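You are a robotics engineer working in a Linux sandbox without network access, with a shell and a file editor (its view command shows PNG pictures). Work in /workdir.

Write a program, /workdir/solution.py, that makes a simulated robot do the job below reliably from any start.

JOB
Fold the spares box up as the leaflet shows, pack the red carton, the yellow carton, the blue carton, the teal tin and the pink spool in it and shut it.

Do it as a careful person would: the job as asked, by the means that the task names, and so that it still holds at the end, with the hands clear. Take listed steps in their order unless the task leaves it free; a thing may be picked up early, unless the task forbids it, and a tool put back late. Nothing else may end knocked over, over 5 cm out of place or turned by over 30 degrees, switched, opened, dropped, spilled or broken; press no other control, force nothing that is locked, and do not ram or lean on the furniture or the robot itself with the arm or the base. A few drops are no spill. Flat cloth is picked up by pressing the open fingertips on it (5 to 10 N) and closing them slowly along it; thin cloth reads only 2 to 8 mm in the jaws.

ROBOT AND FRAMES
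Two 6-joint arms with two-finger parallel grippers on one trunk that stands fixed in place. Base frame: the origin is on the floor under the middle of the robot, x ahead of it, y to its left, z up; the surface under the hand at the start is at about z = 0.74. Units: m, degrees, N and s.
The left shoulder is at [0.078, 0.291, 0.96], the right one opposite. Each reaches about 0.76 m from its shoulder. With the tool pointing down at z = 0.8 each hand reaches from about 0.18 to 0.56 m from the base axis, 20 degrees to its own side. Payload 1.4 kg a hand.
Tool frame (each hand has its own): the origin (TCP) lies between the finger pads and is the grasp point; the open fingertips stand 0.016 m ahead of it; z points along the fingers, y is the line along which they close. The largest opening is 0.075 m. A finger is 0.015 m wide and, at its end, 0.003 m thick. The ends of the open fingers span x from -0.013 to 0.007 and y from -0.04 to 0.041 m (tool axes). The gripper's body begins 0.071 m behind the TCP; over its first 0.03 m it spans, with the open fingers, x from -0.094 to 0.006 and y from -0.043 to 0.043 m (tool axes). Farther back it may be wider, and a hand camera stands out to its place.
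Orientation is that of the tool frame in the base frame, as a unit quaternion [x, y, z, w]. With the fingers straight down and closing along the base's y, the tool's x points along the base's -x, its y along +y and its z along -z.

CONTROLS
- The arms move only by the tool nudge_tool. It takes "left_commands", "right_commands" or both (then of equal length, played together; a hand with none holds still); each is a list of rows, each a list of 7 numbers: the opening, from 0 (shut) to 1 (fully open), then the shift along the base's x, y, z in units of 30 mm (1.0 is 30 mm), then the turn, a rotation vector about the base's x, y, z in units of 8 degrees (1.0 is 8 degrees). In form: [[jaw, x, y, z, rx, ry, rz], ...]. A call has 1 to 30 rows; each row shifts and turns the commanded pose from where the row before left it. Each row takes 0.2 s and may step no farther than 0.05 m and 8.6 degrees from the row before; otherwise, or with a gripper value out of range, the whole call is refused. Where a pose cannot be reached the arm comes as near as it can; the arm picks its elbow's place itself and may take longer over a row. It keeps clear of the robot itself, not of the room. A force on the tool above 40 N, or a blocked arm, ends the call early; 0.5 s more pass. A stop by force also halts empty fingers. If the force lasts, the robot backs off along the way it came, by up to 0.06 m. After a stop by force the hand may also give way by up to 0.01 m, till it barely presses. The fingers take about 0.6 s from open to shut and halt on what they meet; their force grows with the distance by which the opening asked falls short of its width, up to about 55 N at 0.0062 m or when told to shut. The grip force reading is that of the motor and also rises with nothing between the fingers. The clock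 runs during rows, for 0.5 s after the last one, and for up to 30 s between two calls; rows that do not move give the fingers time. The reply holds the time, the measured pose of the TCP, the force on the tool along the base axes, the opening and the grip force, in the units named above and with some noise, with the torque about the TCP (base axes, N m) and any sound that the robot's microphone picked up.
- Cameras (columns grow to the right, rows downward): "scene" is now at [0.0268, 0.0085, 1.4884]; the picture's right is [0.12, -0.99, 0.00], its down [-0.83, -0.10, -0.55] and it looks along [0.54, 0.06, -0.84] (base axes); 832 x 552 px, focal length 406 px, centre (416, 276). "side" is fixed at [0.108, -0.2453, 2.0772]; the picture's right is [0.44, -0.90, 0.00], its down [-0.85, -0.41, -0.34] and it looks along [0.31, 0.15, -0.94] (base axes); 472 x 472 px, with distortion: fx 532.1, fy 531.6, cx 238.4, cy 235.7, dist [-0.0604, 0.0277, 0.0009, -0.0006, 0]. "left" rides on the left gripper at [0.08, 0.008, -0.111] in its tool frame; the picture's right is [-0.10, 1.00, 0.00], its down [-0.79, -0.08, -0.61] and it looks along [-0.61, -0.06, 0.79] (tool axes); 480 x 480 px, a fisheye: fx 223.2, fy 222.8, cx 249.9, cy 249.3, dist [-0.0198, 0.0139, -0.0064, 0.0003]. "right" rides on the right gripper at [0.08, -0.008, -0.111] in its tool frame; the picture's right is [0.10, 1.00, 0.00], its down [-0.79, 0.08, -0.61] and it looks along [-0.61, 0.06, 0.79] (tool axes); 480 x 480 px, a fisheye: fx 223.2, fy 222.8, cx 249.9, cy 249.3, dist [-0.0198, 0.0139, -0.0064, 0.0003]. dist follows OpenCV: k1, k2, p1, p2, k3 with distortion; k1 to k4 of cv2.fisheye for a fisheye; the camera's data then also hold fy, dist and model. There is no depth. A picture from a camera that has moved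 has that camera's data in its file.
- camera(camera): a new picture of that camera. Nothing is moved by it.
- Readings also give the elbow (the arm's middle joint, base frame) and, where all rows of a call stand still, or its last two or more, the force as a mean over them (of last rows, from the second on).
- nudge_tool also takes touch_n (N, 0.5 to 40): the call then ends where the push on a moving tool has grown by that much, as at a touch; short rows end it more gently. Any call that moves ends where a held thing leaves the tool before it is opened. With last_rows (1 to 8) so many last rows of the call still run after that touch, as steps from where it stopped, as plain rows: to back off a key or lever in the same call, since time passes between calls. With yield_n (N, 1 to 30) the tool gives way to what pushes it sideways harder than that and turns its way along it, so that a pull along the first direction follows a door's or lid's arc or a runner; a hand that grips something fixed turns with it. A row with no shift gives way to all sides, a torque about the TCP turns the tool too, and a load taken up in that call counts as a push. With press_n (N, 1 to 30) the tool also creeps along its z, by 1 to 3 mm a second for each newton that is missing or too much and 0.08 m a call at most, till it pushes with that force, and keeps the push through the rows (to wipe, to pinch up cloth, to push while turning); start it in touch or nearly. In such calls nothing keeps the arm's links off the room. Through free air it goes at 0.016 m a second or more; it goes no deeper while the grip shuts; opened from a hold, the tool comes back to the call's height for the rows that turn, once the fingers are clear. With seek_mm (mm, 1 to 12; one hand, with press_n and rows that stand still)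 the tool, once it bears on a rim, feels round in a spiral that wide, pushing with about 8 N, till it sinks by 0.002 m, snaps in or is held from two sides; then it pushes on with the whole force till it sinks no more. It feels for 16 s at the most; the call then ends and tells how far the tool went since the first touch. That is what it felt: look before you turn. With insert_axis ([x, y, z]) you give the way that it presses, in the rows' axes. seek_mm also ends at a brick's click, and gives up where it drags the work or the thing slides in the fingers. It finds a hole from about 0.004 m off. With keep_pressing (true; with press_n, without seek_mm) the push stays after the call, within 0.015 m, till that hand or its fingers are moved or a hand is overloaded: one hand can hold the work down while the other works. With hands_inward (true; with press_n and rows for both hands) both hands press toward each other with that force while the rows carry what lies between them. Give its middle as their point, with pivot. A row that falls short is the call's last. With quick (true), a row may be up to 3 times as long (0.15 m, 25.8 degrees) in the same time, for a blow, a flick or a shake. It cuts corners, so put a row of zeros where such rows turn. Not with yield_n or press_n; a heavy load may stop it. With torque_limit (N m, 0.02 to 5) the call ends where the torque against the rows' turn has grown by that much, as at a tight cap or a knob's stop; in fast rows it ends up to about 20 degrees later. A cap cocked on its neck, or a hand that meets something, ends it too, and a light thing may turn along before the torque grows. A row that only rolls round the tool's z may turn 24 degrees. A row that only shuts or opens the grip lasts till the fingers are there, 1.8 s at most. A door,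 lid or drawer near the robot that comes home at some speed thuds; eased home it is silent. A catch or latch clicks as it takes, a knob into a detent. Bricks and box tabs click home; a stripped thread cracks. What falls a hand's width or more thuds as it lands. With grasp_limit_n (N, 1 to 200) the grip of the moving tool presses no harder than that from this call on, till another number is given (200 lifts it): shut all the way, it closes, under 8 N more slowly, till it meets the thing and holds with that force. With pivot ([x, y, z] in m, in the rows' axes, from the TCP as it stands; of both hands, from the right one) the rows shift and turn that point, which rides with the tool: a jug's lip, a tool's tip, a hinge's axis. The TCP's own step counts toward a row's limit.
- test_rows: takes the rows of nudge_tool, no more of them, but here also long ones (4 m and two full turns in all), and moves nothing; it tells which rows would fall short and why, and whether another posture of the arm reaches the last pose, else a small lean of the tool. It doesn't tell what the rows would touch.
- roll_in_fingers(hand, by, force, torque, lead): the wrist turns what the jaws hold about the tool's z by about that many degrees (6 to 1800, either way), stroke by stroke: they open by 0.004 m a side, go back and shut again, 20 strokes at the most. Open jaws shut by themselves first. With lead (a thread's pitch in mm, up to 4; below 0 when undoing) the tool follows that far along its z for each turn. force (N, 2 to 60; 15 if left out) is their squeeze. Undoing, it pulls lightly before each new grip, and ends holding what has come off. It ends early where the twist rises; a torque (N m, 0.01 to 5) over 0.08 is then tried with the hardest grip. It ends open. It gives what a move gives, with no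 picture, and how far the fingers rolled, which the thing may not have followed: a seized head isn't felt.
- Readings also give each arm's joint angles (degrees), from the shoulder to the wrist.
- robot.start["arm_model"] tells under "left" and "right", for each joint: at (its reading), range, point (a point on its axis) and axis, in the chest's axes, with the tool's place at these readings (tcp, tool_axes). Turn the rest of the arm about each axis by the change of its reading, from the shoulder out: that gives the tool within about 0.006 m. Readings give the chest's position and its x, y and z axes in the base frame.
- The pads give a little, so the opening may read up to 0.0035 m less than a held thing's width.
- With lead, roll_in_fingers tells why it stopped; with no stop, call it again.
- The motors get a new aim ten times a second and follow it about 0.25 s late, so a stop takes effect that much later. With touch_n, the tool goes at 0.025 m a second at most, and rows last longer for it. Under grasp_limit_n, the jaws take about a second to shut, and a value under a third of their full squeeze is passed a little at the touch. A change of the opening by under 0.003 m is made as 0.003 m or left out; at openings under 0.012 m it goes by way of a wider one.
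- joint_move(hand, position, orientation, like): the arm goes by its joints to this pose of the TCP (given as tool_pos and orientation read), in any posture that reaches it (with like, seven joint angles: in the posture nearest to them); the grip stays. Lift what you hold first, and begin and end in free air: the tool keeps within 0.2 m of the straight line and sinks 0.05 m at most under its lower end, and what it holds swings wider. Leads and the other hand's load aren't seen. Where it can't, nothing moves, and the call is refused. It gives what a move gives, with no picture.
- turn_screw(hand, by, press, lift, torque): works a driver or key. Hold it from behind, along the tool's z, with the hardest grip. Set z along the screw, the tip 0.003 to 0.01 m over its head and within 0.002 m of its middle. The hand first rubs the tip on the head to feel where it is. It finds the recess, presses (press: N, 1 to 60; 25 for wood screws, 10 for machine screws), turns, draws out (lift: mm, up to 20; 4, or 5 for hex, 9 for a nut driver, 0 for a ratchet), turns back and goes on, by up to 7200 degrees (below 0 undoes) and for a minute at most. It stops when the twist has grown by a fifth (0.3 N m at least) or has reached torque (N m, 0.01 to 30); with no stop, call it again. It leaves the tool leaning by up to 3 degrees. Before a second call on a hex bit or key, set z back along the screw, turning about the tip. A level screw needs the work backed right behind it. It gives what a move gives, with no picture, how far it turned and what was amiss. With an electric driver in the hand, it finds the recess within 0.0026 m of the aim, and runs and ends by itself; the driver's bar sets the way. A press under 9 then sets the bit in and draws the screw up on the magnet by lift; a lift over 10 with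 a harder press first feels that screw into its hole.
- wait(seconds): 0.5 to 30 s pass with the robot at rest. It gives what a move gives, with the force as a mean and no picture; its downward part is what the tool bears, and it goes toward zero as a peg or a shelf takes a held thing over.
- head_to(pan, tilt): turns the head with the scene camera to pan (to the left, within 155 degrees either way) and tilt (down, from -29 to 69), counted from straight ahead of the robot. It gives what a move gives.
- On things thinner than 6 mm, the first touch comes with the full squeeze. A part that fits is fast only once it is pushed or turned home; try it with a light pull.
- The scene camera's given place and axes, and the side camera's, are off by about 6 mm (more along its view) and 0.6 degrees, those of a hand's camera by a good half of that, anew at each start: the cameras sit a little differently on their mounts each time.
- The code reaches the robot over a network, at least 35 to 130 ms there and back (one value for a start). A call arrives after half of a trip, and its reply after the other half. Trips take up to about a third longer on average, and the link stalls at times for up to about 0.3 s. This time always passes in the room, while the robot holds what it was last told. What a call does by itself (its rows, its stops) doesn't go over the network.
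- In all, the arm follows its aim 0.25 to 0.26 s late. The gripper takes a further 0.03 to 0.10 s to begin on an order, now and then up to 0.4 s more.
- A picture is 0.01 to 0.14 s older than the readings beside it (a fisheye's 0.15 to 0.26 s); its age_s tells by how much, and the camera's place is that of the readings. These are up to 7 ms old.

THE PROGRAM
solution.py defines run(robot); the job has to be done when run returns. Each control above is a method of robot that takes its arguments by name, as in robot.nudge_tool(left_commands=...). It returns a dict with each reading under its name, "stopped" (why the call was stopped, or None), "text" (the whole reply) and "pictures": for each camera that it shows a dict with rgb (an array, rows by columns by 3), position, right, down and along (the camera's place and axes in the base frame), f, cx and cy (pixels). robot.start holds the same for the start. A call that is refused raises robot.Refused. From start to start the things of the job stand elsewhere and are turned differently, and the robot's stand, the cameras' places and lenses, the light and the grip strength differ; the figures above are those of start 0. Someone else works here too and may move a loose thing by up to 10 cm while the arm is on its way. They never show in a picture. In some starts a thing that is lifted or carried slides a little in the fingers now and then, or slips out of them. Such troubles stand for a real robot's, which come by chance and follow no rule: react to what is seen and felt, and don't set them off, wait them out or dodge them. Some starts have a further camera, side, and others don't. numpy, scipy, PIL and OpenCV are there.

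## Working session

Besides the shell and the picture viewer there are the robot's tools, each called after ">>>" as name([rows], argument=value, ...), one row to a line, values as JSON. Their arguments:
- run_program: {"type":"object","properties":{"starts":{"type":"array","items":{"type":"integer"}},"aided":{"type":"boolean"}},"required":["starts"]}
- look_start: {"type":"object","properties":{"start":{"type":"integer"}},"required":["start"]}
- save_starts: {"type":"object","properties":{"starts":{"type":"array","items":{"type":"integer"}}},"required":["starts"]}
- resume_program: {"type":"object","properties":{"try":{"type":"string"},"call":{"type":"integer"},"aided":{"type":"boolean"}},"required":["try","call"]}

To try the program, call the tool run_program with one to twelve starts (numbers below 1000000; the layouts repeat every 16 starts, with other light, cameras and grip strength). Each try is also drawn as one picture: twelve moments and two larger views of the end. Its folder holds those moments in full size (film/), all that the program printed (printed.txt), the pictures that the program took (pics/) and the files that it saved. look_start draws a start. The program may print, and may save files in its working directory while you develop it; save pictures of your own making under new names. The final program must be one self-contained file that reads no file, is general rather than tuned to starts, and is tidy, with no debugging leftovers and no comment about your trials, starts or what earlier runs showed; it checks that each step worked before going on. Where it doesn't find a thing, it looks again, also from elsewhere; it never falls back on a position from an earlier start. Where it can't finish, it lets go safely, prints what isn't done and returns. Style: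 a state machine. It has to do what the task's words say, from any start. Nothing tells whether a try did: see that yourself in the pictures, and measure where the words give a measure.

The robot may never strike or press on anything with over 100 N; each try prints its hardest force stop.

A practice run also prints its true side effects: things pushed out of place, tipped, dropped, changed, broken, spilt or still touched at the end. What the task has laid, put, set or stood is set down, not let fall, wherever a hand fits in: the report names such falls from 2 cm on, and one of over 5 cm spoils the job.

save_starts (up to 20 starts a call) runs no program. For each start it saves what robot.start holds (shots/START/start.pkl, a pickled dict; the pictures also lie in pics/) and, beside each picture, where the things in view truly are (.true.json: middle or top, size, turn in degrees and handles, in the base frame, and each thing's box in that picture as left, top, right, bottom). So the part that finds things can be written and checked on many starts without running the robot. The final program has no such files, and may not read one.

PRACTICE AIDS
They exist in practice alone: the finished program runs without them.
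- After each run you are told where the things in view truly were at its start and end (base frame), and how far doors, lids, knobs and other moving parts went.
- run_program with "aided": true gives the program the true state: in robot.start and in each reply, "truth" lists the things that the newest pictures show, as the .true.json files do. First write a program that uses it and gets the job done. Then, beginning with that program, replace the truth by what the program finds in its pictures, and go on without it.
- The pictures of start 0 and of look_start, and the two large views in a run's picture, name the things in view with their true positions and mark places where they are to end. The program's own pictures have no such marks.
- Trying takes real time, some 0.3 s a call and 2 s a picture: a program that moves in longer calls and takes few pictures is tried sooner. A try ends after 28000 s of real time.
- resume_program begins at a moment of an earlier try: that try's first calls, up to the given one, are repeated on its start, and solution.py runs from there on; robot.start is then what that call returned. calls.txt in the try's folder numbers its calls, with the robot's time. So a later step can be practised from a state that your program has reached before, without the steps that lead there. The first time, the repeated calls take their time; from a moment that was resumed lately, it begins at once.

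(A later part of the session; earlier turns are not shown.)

```bash
cd /workdir && ls -la . src exp dev && wc -l src/*.py exp/*.py dev/*.py
```

```text
.:
total 116
drwxr-xr-x  9 agent agent  4096 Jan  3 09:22 .
drwxr-xr-x 22 root  root   4096 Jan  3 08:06 ..
drwxr-xr-x  2 agent agent  4096 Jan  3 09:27 dev
drwxr-xr-x  2 agent agent  4096 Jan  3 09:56 exp
-rwxr-xr-x  1 agent agent   141 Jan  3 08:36 lg
-rwxr-xr-x  1 agent agent   603 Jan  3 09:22 mk.py
drwxr-xr-x  2 agent agent  4096 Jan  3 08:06 pics
drwxr-xr-x 35 agent agent  4096 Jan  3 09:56 runs
drwxr-xr-x 18 agent agent  4096 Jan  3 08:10 shots
-rw-r--r--  1 agent agent 62039 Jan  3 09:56 solution.py
drwxr-xr-x  2 agent agent  4096 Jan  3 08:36 src
drwxr-xr-x  3 agent agent  4096 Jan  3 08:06 start0

dev:
total 80
drwxr-xr-x 2 agent agent 4096 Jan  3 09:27 .
drwxr-xr-x 9 agent agent 4096 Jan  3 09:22 ..
-rw-r--r-- 1 agent agent 1757 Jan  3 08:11 cam.py
-rw-r--r-- 1 agent agent 3989 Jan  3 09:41 harness.py
-rw-r--r-- 1 agent agent 1694 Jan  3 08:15 kin.py
-rw-r--r-- 1 agent agent 1321 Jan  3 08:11 lib0.py
-rw-r--r-- 1 agent agent 3876 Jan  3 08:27 lib1.py
-rw-r--r-- 1 agent agent 3122 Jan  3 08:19 lib2.py
-rw-r--r-- 1 agent agent 1261 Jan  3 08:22 mont.py
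-rw-r--r-- 1 agent agent  533 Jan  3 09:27 off.py
-rw-r--r-- 1 agent agent  670 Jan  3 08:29 t1.py
-rw-r--r-- 1 agent agent  785 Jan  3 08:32 t2.py
-rw-r--r-- 1 agent agent 1437 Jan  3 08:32 t3.py
-rw-r--r-- 1 agent agent  942 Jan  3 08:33 t4.py
-rw-r--r-- 1 agent agent 1265 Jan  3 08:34 t5.py
-rw-r--r-- 1 agent agent  716 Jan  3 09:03 t6.py
-rw-r--r-- 1 agent agent 3066 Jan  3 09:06 t7.py
-rw-r--r-- 1 agent agent 2672 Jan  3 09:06 t8.py
-rw-r--r-- 1 agent agent  586 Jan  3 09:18 t9.py
-rw-r--r-- 1 agent agent 1511 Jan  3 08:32 vis.py

exp:
total 52
drwxr-xr-x 2 agent agent  4096 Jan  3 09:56 .
drwxr-xr-x 9 agent agent  4096 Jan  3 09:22 ..
-rw-r--r-- 1 agent agent  1143 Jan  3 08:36 e1.py
-rw-r--r-- 1 agent agent  1150 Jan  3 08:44 e2.py
-rw-r--r-- 1 agent agent  1600 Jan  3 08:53 e3.py
-rw-r--r-- 1 agent agent  1290 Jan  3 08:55 e4.py
-rw-r--r-- 1 agent agent  1703 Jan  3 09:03 e5.py
-rw-r--r-- 1 agent agent   357 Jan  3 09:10 e6.py
-rw-r--r-- 1 agent agent   326 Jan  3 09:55 e7.py
-rw-r--r-- 1 agent agent  3398 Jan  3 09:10 lib.py
-rw-r--r-- 1 agent agent 11952 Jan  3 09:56 lib2.py

src:
total 56
drwxr-xr-x 2 agent agent  4096 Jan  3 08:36 .
drwxr-xr-x 9 agent agent  4096 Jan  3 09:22 ..
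-rw-r--r-- 1 agent agent  2857 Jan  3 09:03 a_geometry.py
-rw-r--r-- 1 agent agent  3144 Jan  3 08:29 b_model.py
-rw-r--r-- 1 agent agent  2276 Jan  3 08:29 c_picture.py
-rw-r--r-- 1 agent agent 11799 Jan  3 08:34 d_fit.py
-rw-r--r-- 1 agent agent  9595 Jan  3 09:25 e_arm.py
-rw-r--r-- 1 agent agent  5524 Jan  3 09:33 f_rig.py
-rw-r--r-- 1 agent agent  2916 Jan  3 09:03 g_job.py
   96 src/a_geometry.py
   77 src/b_model.py
   45 src/c_picture.py
  215 src/d_fit.py
  182 src/e_arm.py
  108 src/f_rig.py
   57 src/g_job.py
   27 exp/e1.py
   25 exp/e2.py
   34 exp/e3.py
   26 exp/e4.py
   31 exp/e5.py
   10 exp/e6.py
    5 exp/e7.py
   59 exp/lib.py
  177 exp/lib2.py
   36 dev/cam.py
   60 dev/harness.py
   32 dev/kin.py
   23 dev/lib0.py
   61 dev/lib1.py
   33 dev/lib2.py
   24 dev/mont.py
    8 dev/off.py
   16 dev/t1.py
   15 dev/t2.py
   23 dev/t3.py
   15 dev/t4.py
   20 dev/t5.py
   14 dev/t6.py
   45 dev/t7.py
   40 dev/t8.py
   10 dev/t9.py
   20 dev/vis.py
 1669 total
```

```bash
cd /workdir && cat src/a_geometry.py src/b_model.py src/c_picture.py
```

```text
"""Folds the spares box, packs the five spares in it and shuts it.

Lengths are in millimetres and angles in degrees, except where the robot is addressed.
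Box frame: origin on the table under the middle of the box's floor, u (x) toward the far side,
v (y) toward the front wall, z up.
"""
import cv2
import numpy as np
from scipy import ndimage
from scipy.optimize import least_squares
from scipy.spatial.transform import Rotation

X, Y, Z = np.eye(3)
TABLE_Z = 740.0


# ---------------------------------------------------------------- geometry

def vec(*values):
    return np.array(values, float)


def unit(v):
    v = np.asarray(v, float)
    return v / (np.linalg.norm(v, axis=-1, keepdims=True) + 1e-12)


def sin(degrees):
    return np.sin(np.radians(degrees))


def cos(degrees):
    return np.cos(np.radians(degrees))


def wrap(degrees, period=360.0):
    return (degrees + period / 2) % period - period / 2


def acos(value):
    return np.degrees(np.arccos(np.clip(value, -1, 1)))


def atan(rise, run):
    return np.degrees(np.arctan2(rise, run))


def bearing(v):
    return atan(v[..., 1], v[..., 0])


def turn(rotvec):
    """Rotation matrix of a rotation vector in degrees."""
    return cv2.Rodrigues(np.radians(np.asarray(rotvec, float)))[0]


def rotvec(matrix):
    return Rotation.from_matrix(matrix[:3, :3]).as_rotvec(degrees=True)


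def spin(axis, degrees):
    """Rotation matrices about one axis, for any number of angles."""
    cross, degrees = np.cross(np.eye(3), axis), np.asarray(degrees, float)[..., None, None]
    return np.eye(3) + sin(degrees) * cross + (1 - cos(degrees)) * (cross @ cross)


def pose(rotation=np.eye(3), position=(0, 0, 0)):
    result = np.zeros(np.broadcast_shapes(np.shape(rotation)[:-2], np.shape(position)[:-1]) + (4, 4))
    result[..., :3, :3], result[..., :3, 3], result[..., 3, 3] = rotation, position, 1
    return result


def inverse(frame):
    return pose(frame[:3, :3].T, -frame[:3, :3].T @ frame[:3, 3])


def apply(frame, points):
    """Moves points by a frame, or a list of points by each of many frames."""
    shift = frame[:3, 3] if frame.ndim == 2 else frame[..., None, :3, 3]
    return np.asarray(points, float) @ np.swapaxes(frame[..., :3, :3], -1, -2) + shift


def about(point, rotation, shift=(0, 0, 0)):
    """The motion that turns about a point by a rotation vector and then shifts."""
    matrix = turn(rotation)
    return pose(matrix, np.asarray(point) - matrix @ point + shift)


def within(polygon, points, margin=0.0):
    """Which plane points lie in a convex polygon, or less than margin outside it."""
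    sides = np.roll(polygon, -1, axis=0) - polygon
    normals = unit(sides[:, ::-1] * [1, -1])
    normals *= np.sign(((polygon - polygon.mean(0)) * normals).sum(1))[:, None]
    return (points @ normals.T - (polygon * normals).sum(1)).max(-1) < margin


# ---------------------------------------------------------------- the blank

CARD = 3.0


class Panel:
    """A rigid piece of the blank, given as it lies flat; it reaches out from its crease."""

    def __init__(self, parent, hinge, outward, corners, kinds):
        self.parent = parent
        self.hinge = vec(*hinge, CARD / 2)
        self.outward = vec(*outward, 0)
        self.axis = np.cross(self.outward, Z)
        self.corners = np.array(corners, float)
        self.kinds = kinds  # a letter for each side: c crease, e cut edge, s slit while flat, - none


def strip(parent, v0, v1, half0, half1, kinds):
    corners = [(-half0, v0), (half0, v0), (half1, v1), (-half1, v1)]
    return Panel(parent, (0, v0), (0, np.sign(v1 - v0)), corners, kinds)


def cut_blank():
    panels = {
        "floor": strip(None, -91.5, 91.5, 101.5, 101.5, "----"),
        "front": strip("floor", 91.5, 140.5, 103, 103, "cs-s"),
        "top": strip("front", 140.5, 147.5, 99, 99, "c---"),
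        "inner": strip("top", 147.5, 194, 98, 98, "ceee"),
        "back": strip("floor", -91.5, -141, 103, 103, "cs-s"),
        "lid": strip("back", -141, -313, 97, 97, "c---"),
        "flap": strip("lid", -313, -352.5, 93, 82, "ceee"),
    }
    for name, s in (("near", -1), ("far", 1)):
        def mirrored(*corners):
            return [(s * u, v) for u, v in corners]
        panels[name + " side"] = Panel(
            "floor", (s * 101.5, 0), (s, 0), mirrored((101.5, -88.5), (101.5, 88.5), (151, 88.5), (151, -88.5)), "c-e-")
        panels[name + " front ear"] = Panel(
            name + " side", (0, 88.5), (0, 1),
            mirrored((104.5, 88.5), (149.5, 88.5), (149.5, 128), (140, 148), (104.5, 148)), "ceees")
        panels[name + " back ear"] = Panel(
            name + " side", (0, -88.5), (0, -1),
            mirrored((104.5, -88.5), (149.5, -88.5), (149.5, -125), (140, -143), (104.5, -143)), "ceees")
        panels[name + " wing"] = Panel(
            "lid", (s * 97, 0), (s, 0), mirrored((97, -303), (97, -146), (122, -161), (139, -190), (139, -288)), "c-eee")
    return panels


PANELS = cut_blank()
NAMES = list(PANELS)


def panel_frames(angles):
    """For each panel the motion from where it lies flat to where the crease angles put it."""
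    frames = {}
    for name, panel in PANELS.items():
        if panel.parent is None:
            frames[name] = np.eye(4)
        elif angles.get(name, 0):
            frames[name] = frames[panel.parent] @ about(panel.hinge, panel.axis * angles[name])
        else:
            frames[name] = frames[panel.parent]
    return frames


def hidden(frames, eye, points):
    """Which points some panel hides from the eye."""
    result = np.zeros(len(points), bool)
    for name, panel in PANELS.items():
        back = inverse(frames[name])
        start, ends = apply(back, eye) - Z * CARD / 2, apply(back, points) - Z * CARD / 2
        beyond = ends[:, 2] * np.sign(start[2]) < -CARD
        share = start[2] / np.where(beyond, start[2] - ends[:, 2], 1)
        result |= beyond & within(panel.corners, (start + share[:, None] * (ends - start))[:, :2], 2.0)
    return result


# ---------------------------------------------------------------- pictures

class Picture:
    """A camera's picture with its lens and its pose as the robot reads it."""

    def __init__(self, data):
        self.rgb = np.ascontiguousarray(data["rgb"])
        axes = np.array([data["right"], data["down"], data["along"]], float).T
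        self.pose = pose(Rotation.from_matrix(axes).as_matrix(), 1000 * np.asarray(data["position"], float))
        self.focal = vec(data["f"], data.get("fy", data["f"]))
        self.centre = vec(data["cx"], data["cy"]) - 0.5
        self.fisheye = data.get("model") == "fisheye"
        self.dist = np.asarray(data.get("dist", np.zeros(5)), float)
        red, green, blue = np.moveaxis(np.log(self.rgb.astype(np.float32) + 4), 2, 0)
        # brightness, yellowness and redness; light and shade add to the first alone
        self.tones = np.dstack([(red + green + blue) / 3, (red + green) / 2 - blue, red - green])

    def pixels(self, points):
        """Where points given in the camera's own frame show."""
        x, y, z = np.moveaxis(points, -1, 0)
        k = self.dist
        if self.fisheye:
            radius = np.hypot(x, y) + 1e-9
            angle = np.arctan2(radius, z)
            gain = angle * np.polyval([k[3], k[2], k[1], k[0], 1], np.minimum(angle, 1.5) ** 2) / radius
            u, v = x * gain, y * gain
        else:
            a, b = x / np.maximum(z, 1), y / np.maximum(z, 1)
            r2 = a * a + b * b
            gain = np.polyval([k[4], k[1], k[0], 1], r2)
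            u = a * gain + 2 * k[2] * a * b + k[3] * (r2 + 2 * a * a)
            v = b * gain + 2 * k[3] * a * b + k[2] * (r2 + 2 * b * b)
        return np.stack([u, v], -1) * self.focal + self.centre

    def shows(self, pixels):
        height, width = self.rgb.shape[:2]
        inside = ((pixels > 3) & (pixels < [width - 4, height - 4])).all(-1)
        return inside & (np.linalg.norm(pixels - self.centre, axis=-1) < 236) if self.fisheye else inside

    def sample(self, pixels, image=None):
        grid = pixels.astype(np.float32).reshape(pixels.shape[0], -1, 2)
        values = cv2.remap(self.tones if image is None else image, grid, None, cv2.INTER_LINEAR)
        return values.reshape(pixels.shape[:-1] + values.shape[2:])
```

```bash
cd /workdir && cat src/d_fit.py
```

```text
# ---------------------------------------------------------------- fitting the blank's lines to a picture

class Strokes:
    """The creases and cut edges of the flat blank, in short pieces."""

    def __init__(self):
        rows = []
        for index, panel in enumerate(PANELS.values()):
            for a, b, kind in zip(panel.corners, np.roll(panel.corners, -1, axis=0), panel.kinds):
                if kind != "-":
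                    rows += self.pieces(index, a, b, kind, panel.corners.mean(0))
        for s in (-1, 1):
            rows += self.pieces(0, vec(s * 37, 85), vec(s * 75, 85), "o", vec(0, 0))
        self.panel, self.kind, self.middle, self.half, self.out = map(np.array, zip(*rows))

    @staticmethod
    def pieces(index, a, b, kind, inside):
        along = unit(b - a)
        a, b = a + 3 * along, b - 3 * along
        count = max(1, round(np.linalg.norm(b - a) / 19))
        out = vec(along[1], -along[0])
        out *= np.sign(out @ (a - inside))
        return [(index, kind, vec(*(a + (b - a) * (i + 0.5) / count), CARD / 2), vec(*(b - a) / count / 2, 0), vec(*out, 0))
                for i in range(count)]


STROKES = Strokes()


def place_strokes(angles, face):
    """Middles, half lengths, outward directions and normals of the strokes on the given face of the card."""
    frames = panel_frames(angles)
    each = np.array([frames[name] for name in NAMES])[STROKES.panel]
    middle, half, out = (np.einsum("nij,nj->ni", each[:, :3, :3], v) for v in (STROKES.middle, STROKES.half, STROKES.out))
    normal = each[:, :3, 2]
    return middle + each[:, :3, 3] + normal * np.reshape(face, (-1, 1)) * CARD / 2, half, out, normal


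class Evidence:
    """For each visible stroke, how much the picture looks like it at each offset across it."""
    STEP = 0.5

    def __init__(self, picture, camera, angles, reach):
        self.picture = picture
        eye, view = camera[:3, 3], inverse(camera)
        middle, half, out, normal = place_strokes(angles, 0)
        facing = (unit(eye - middle) * normal).sum(1)
        self.face = np.sign(facing)
        middle = middle + normal * self.face[:, None] * CARD / 2

        def show(points):
            return picture.pixels(apply(view, points))
        centre = show(middle)
        along = show(middle + half) - show(middle - half)
        across = unit(along[:, ::-1] * [1, -1])
        scale = ((show(middle + out) - centre) * across).sum(1)
        across *= np.sign(scale)[:, None]
        rim = ((show(middle - normal * self.face[:, None] * CARD) - centre) * across).sum(1)
        kind = STROKES.kind.copy()
        slits = np.flatnonzero(kind == "s")
        gaps = np.linalg.norm(middle[slits, None] - middle[None, slits], axis=-1)
        paired = ((gaps < 12) & (out[slits] @ out[slits].T < -0.98)).any(1)
        kind[slits[~paired]] = "e"
        keep = picture.shows(centre) & (np.linalg.norm(along, axis=1) > 2.5) & ~hidden(panel_frames(angles), eye, middle)
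        keep &= (np.abs(facing) > 0.15) | (kind == "e")
        self.index = np.flatnonzero(keep)
        self.centre, self.across, self.kind = centre[keep], across[keep], kind[keep]
        self.offsets = np.arange(-reach - 5, reach + 5.1, self.STEP)
        self.scores = np.zeros((len(self.index), len(self.offsets)))
        self.clear = np.zeros(self.scores.shape, bool)
        if len(self.index):
            line = show(middle[keep, None] + half[keep, None] * np.linspace(-0.9, 0.9, 10)[:, None])
            grid = line[:, :, None] + self.across[:, None, None] * self.offsets[:, None]
            self.rate(picture.sample(grid), picture.shows(grid), np.abs(scale[keep]), rim[keep])

    def rate(self, tones, shown, scale, rim):
        warm = tones[..., 1] + tones[..., 2]
        usual = np.percentile(warm[:, :, len(self.offsets) // 2], 65)
        brown = shown & (np.abs(warm - usual) < 0.3)
        self.clear = ndimage.minimum_filter1d(brown.mean(1), 9, axis=1) > 0.85
        for i, profile in enumerate(tones.mean(1)):
            def slope(channel, sigma, order):
                width = sigma / self.STEP
                values = profile[:, channel] - profile[:, channel].mean()
                return ndimage.gaussian_filter1d(values, width, order=order, mode="nearest") * width ** order
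            if self.kind[i] == "c":
                score = np.maximum(slope(0, max(1.1, 1.6 * scale[i]), 2), 0) / 0.022
            elif self.kind[i] == "e":
                step = np.hypot(slope(0, 1.1, 1) / 0.04, slope(1, 1.5, 1) / 0.025)
                dark = np.maximum(slope(0, max(1.0, rim[i] / 2), 2), 0) / 0.04
                dark = np.interp(self.offsets + rim[i] / 2, self.offsets, dark)
                score = step if rim[i] < 0.4 else np.maximum(dark, 0.3 * np.minimum(step, 2))
            else:
                score = np.abs(slope(0, max(1.0, (1.8 if self.kind[i] == "o" else 0.9) * scale[i]), 2)) / 0.05
                score = np.interp(self.offsets + (0.8 * scale[i] if self.kind[i] == "s" else 0), self.offsets, score)
            peak = ndimage.maximum_filter1d(score, 13) + 1e-6
            self.scores[i] = (score / peak) ** 2 * peak ** 2 / (0.5 + peak ** 2) * self.clear[i]

    def shifts(self, camera, angles):
        """How far across themselves the strokes move in the picture with another pose."""
        middle = place_strokes(angles, self.face)[0][self.index]
        return ((self.picture.pixels(apply(inverse(camera), middle)) - self.centre) * self.across).sum(1)


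class Fit:
    """Finds the parameters at which the blank's lines best lie on those of some pictures.

    model(x) gives the cameras' poses in the box frame and the crease angles; spread is how far
    each parameter is expected to lie from zero.
    """

    def __init__(self, pictures, model, spread):
        self.pictures, self.model, self.spread = pictures, model, np.asarray(spread, float)
        self.x = np.zeros(len(spread))
        self.random = np.random.default_rng(0)
        self.matched, self.share, self.error = 0, 0.0, self.spread
        self.seen = dict.fromkeys(NAMES, (0, 0))
        for reach, breadth in ((45, 1.0), (20, 0.35), (6, 0), (4, 0)):
            if not self.linearise(reach):
                break
            if breadth:
                self.search(breadth)
            else:
                self.polish()
        self.cameras, self.angles = model(self.x)

    def linearise(self, reach):
        cameras, angles = self.model(self.x)
        self.evidence = [Evidence(p, c, angles, reach) for p, c in zip(self.pictures, cameras)]
        self.scores = np.vstack([e.scores for e in self.evidence])
        self.offsets = self.evidence[0].offsets
        columns = []
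        for step in np.diag(self.spread * 0.01):
            cameras, angles = self.model(self.x + step)
            columns.append(np.concatenate([e.shifts(c, angles) for e, c in zip(self.evidence, cameras)]) / 0.01)
        self.slopes = np.array(columns).T
        return len(self.scores) >= 6

    def search(self, breadth):
        """Cross-entropy search, with the scores blurred as far as the candidates still scatter."""
        now = self.x / self.spread
        mean, cover = np.zeros(len(now)), np.eye(len(now)) * breadth ** 2
        rows = np.arange(len(self.scores))
        widths = vec(0.7, 1.5, 3, 6)
        blurred = np.array([ndimage.gaussian_filter1d(ndimage.maximum_filter1d(
            self.scores, 1 + 2 * int(w), axis=1), w / Evidence.STEP * 0.6, axis=1) for w in widths])
        for _ in range(14):
            tries = self.random.multivariate_normal(mean, cover, 1500, method="cholesky")
            shifts = tries @ self.slopes.T
            level = np.abs(np.log(shifts.std(0)[:, None] * 0.35 / widths + 1e-9)).argmin(1)
            columns = np.clip((shifts - self.offsets[0]) / Evidence.STEP + 0.5, 0, len(self.offsets) - 1).astype(int)
            merit = blurred[level, rows][rows, columns].sum(1) - 0.25 * ((tries + now) ** 2).sum(1)
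            best = tries[np.argsort(-merit)[:60]]
            mean = best.mean(0)
            cover = 0.75 * np.atleast_2d(np.cov(best.T)) + 0.25 * cover
        self.x = (now + mean) * self.spread

    def polish(self):
        """Robust least squares on the nearest peaks."""
        now, step = self.x / self.spread, np.zeros(len(self.x))
        for width in (2.0, 1.5, 1.0, 1.0):
            shifts = self.slopes @ step
            top = (self.scores * np.exp(-0.5 * ((self.offsets - shifts[:, None]) / (2 * width)) ** 2)).argmax(1)
            near = self.scores ** 2 * (np.abs(self.offsets - self.offsets[top, None]) < 1.6) + 1e-12
            peaks = near @ self.offsets / near.sum(1)
            strength = np.sqrt(near.max(1))
            weight = strength / (1 + ((peaks - shifts) / width) ** 2) ** 2
            normal = (self.slopes.T * weight) @ self.slopes / 0.7 ** 2 + np.eye(len(now))
            step = np.linalg.solve(normal, self.slopes.T @ (weight * peaks) / 0.7 ** 2 - now)
        self.x = (now + step) * self.spread
        self.error = np.sqrt(np.diag(np.linalg.inv(normal))) * self.spread
        self.misses = peaks - self.slopes @ step
        self.hits = (np.abs(self.misses) < 1.5) & (strength > 0.3)
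        clear = np.concatenate([e.clear[:, len(self.offsets) // 2] for e in self.evidence]) | self.hits
        panel = np.concatenate([STROKES.panel[e.index] for e in self.evidence])
        self.matched, self.share = int(self.hits.sum()), self.hits.sum() / max(1, clear.sum())
        self.seen = {name: (int(self.hits[panel == i].sum()), int(clear[panel == i].sum())) for i, name in enumerate(NAMES)}


def top_view(picture, camera, height, origin, size, pitch):
    """The picture's tones on a level plane, rows along x and columns along y, and where they are known."""
    x, y = np.mgrid[:size[0], :size[1]] * pitch + np.reshape(origin, (2, 1, 1))
    points = apply(inverse(camera), np.dstack([x, y, np.full(x.shape, height)]))
    pixels = picture.pixels(points)
    return picture.sample(pixels), picture.shows(pixels) & (picture.fisheye | (points[..., 2] > 1))


def find_blank(picture):
    """A rough pose of the flat blank, from the pattern of its creases in the scene camera's picture."""
    origin, pitch, size = vec(-100, -900), 2.0, (540, 900)
    tones, known = top_view(picture, picture.pose, TABLE_Z + CARD, origin, size, pitch)
    warm = cv2.GaussianBlur(tones[..., 1] + tones[..., 2], (0, 0), 1.5)
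    even = ndimage.minimum_filter(known, 9) & (ndimage.morphological_gradient(warm, 7) < 0.15)
    xx, xy, yy = (ndimage.gaussian_filter(tones[..., 0], 1.1, order=order, truncate=6) for order in ((2, 0), (1, 1), (0, 2)))
    middles, halves = (v[STROKES.kind == "c", :2] for v in (STROKES.middle, STROKES.half))
    best = (-np.inf, None)
    for yaw in np.arange(-60, 60, 1.0):
        plane = turn(Z * yaw)[:2, :2]
        total = 0
        for k in (0, 1):
            along, (a, b) = plane[:, k], plane[:, 1 - k]
            stroke = np.zeros((21, 21), np.uint8)
            cv2.line(stroke, *(tuple(np.int32(160 + 150 * s * along[::-1])) for s in (-1, 1)), 255, 1, cv2.LINE_AA, 4)
            ridge = np.clip(a * a * xx + 2 * a * b * xy + b * b * yy, -0.02, 0.02) * even
            ridge = np.maximum(cv2.filter2D(ridge.astype(np.float32), -1, stroke / stroke.sum()), 0) ** 2
            ridge = cv2.GaussianBlur(ridge, (0, 0), 1.0) - cv2.GaussianBlur(ridge, (0, 0), 4.0)
            ridge = np.pad(ridge, 180)
            for i, j in np.int32(180.5 + middles[np.abs(halves[:, k]) > 1] @ plane.T / pitch):
                total = total + ridge[i:i + size[0], j:j + size[1]]
        if total.max() > best[0]:
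            cell = np.unravel_index(total.argmax(), size)
            best = (total.max(), pose(turn(Z * yaw), (*(origin + pitch * np.array(cell)), TABLE_Z)))
    return best[1]
```

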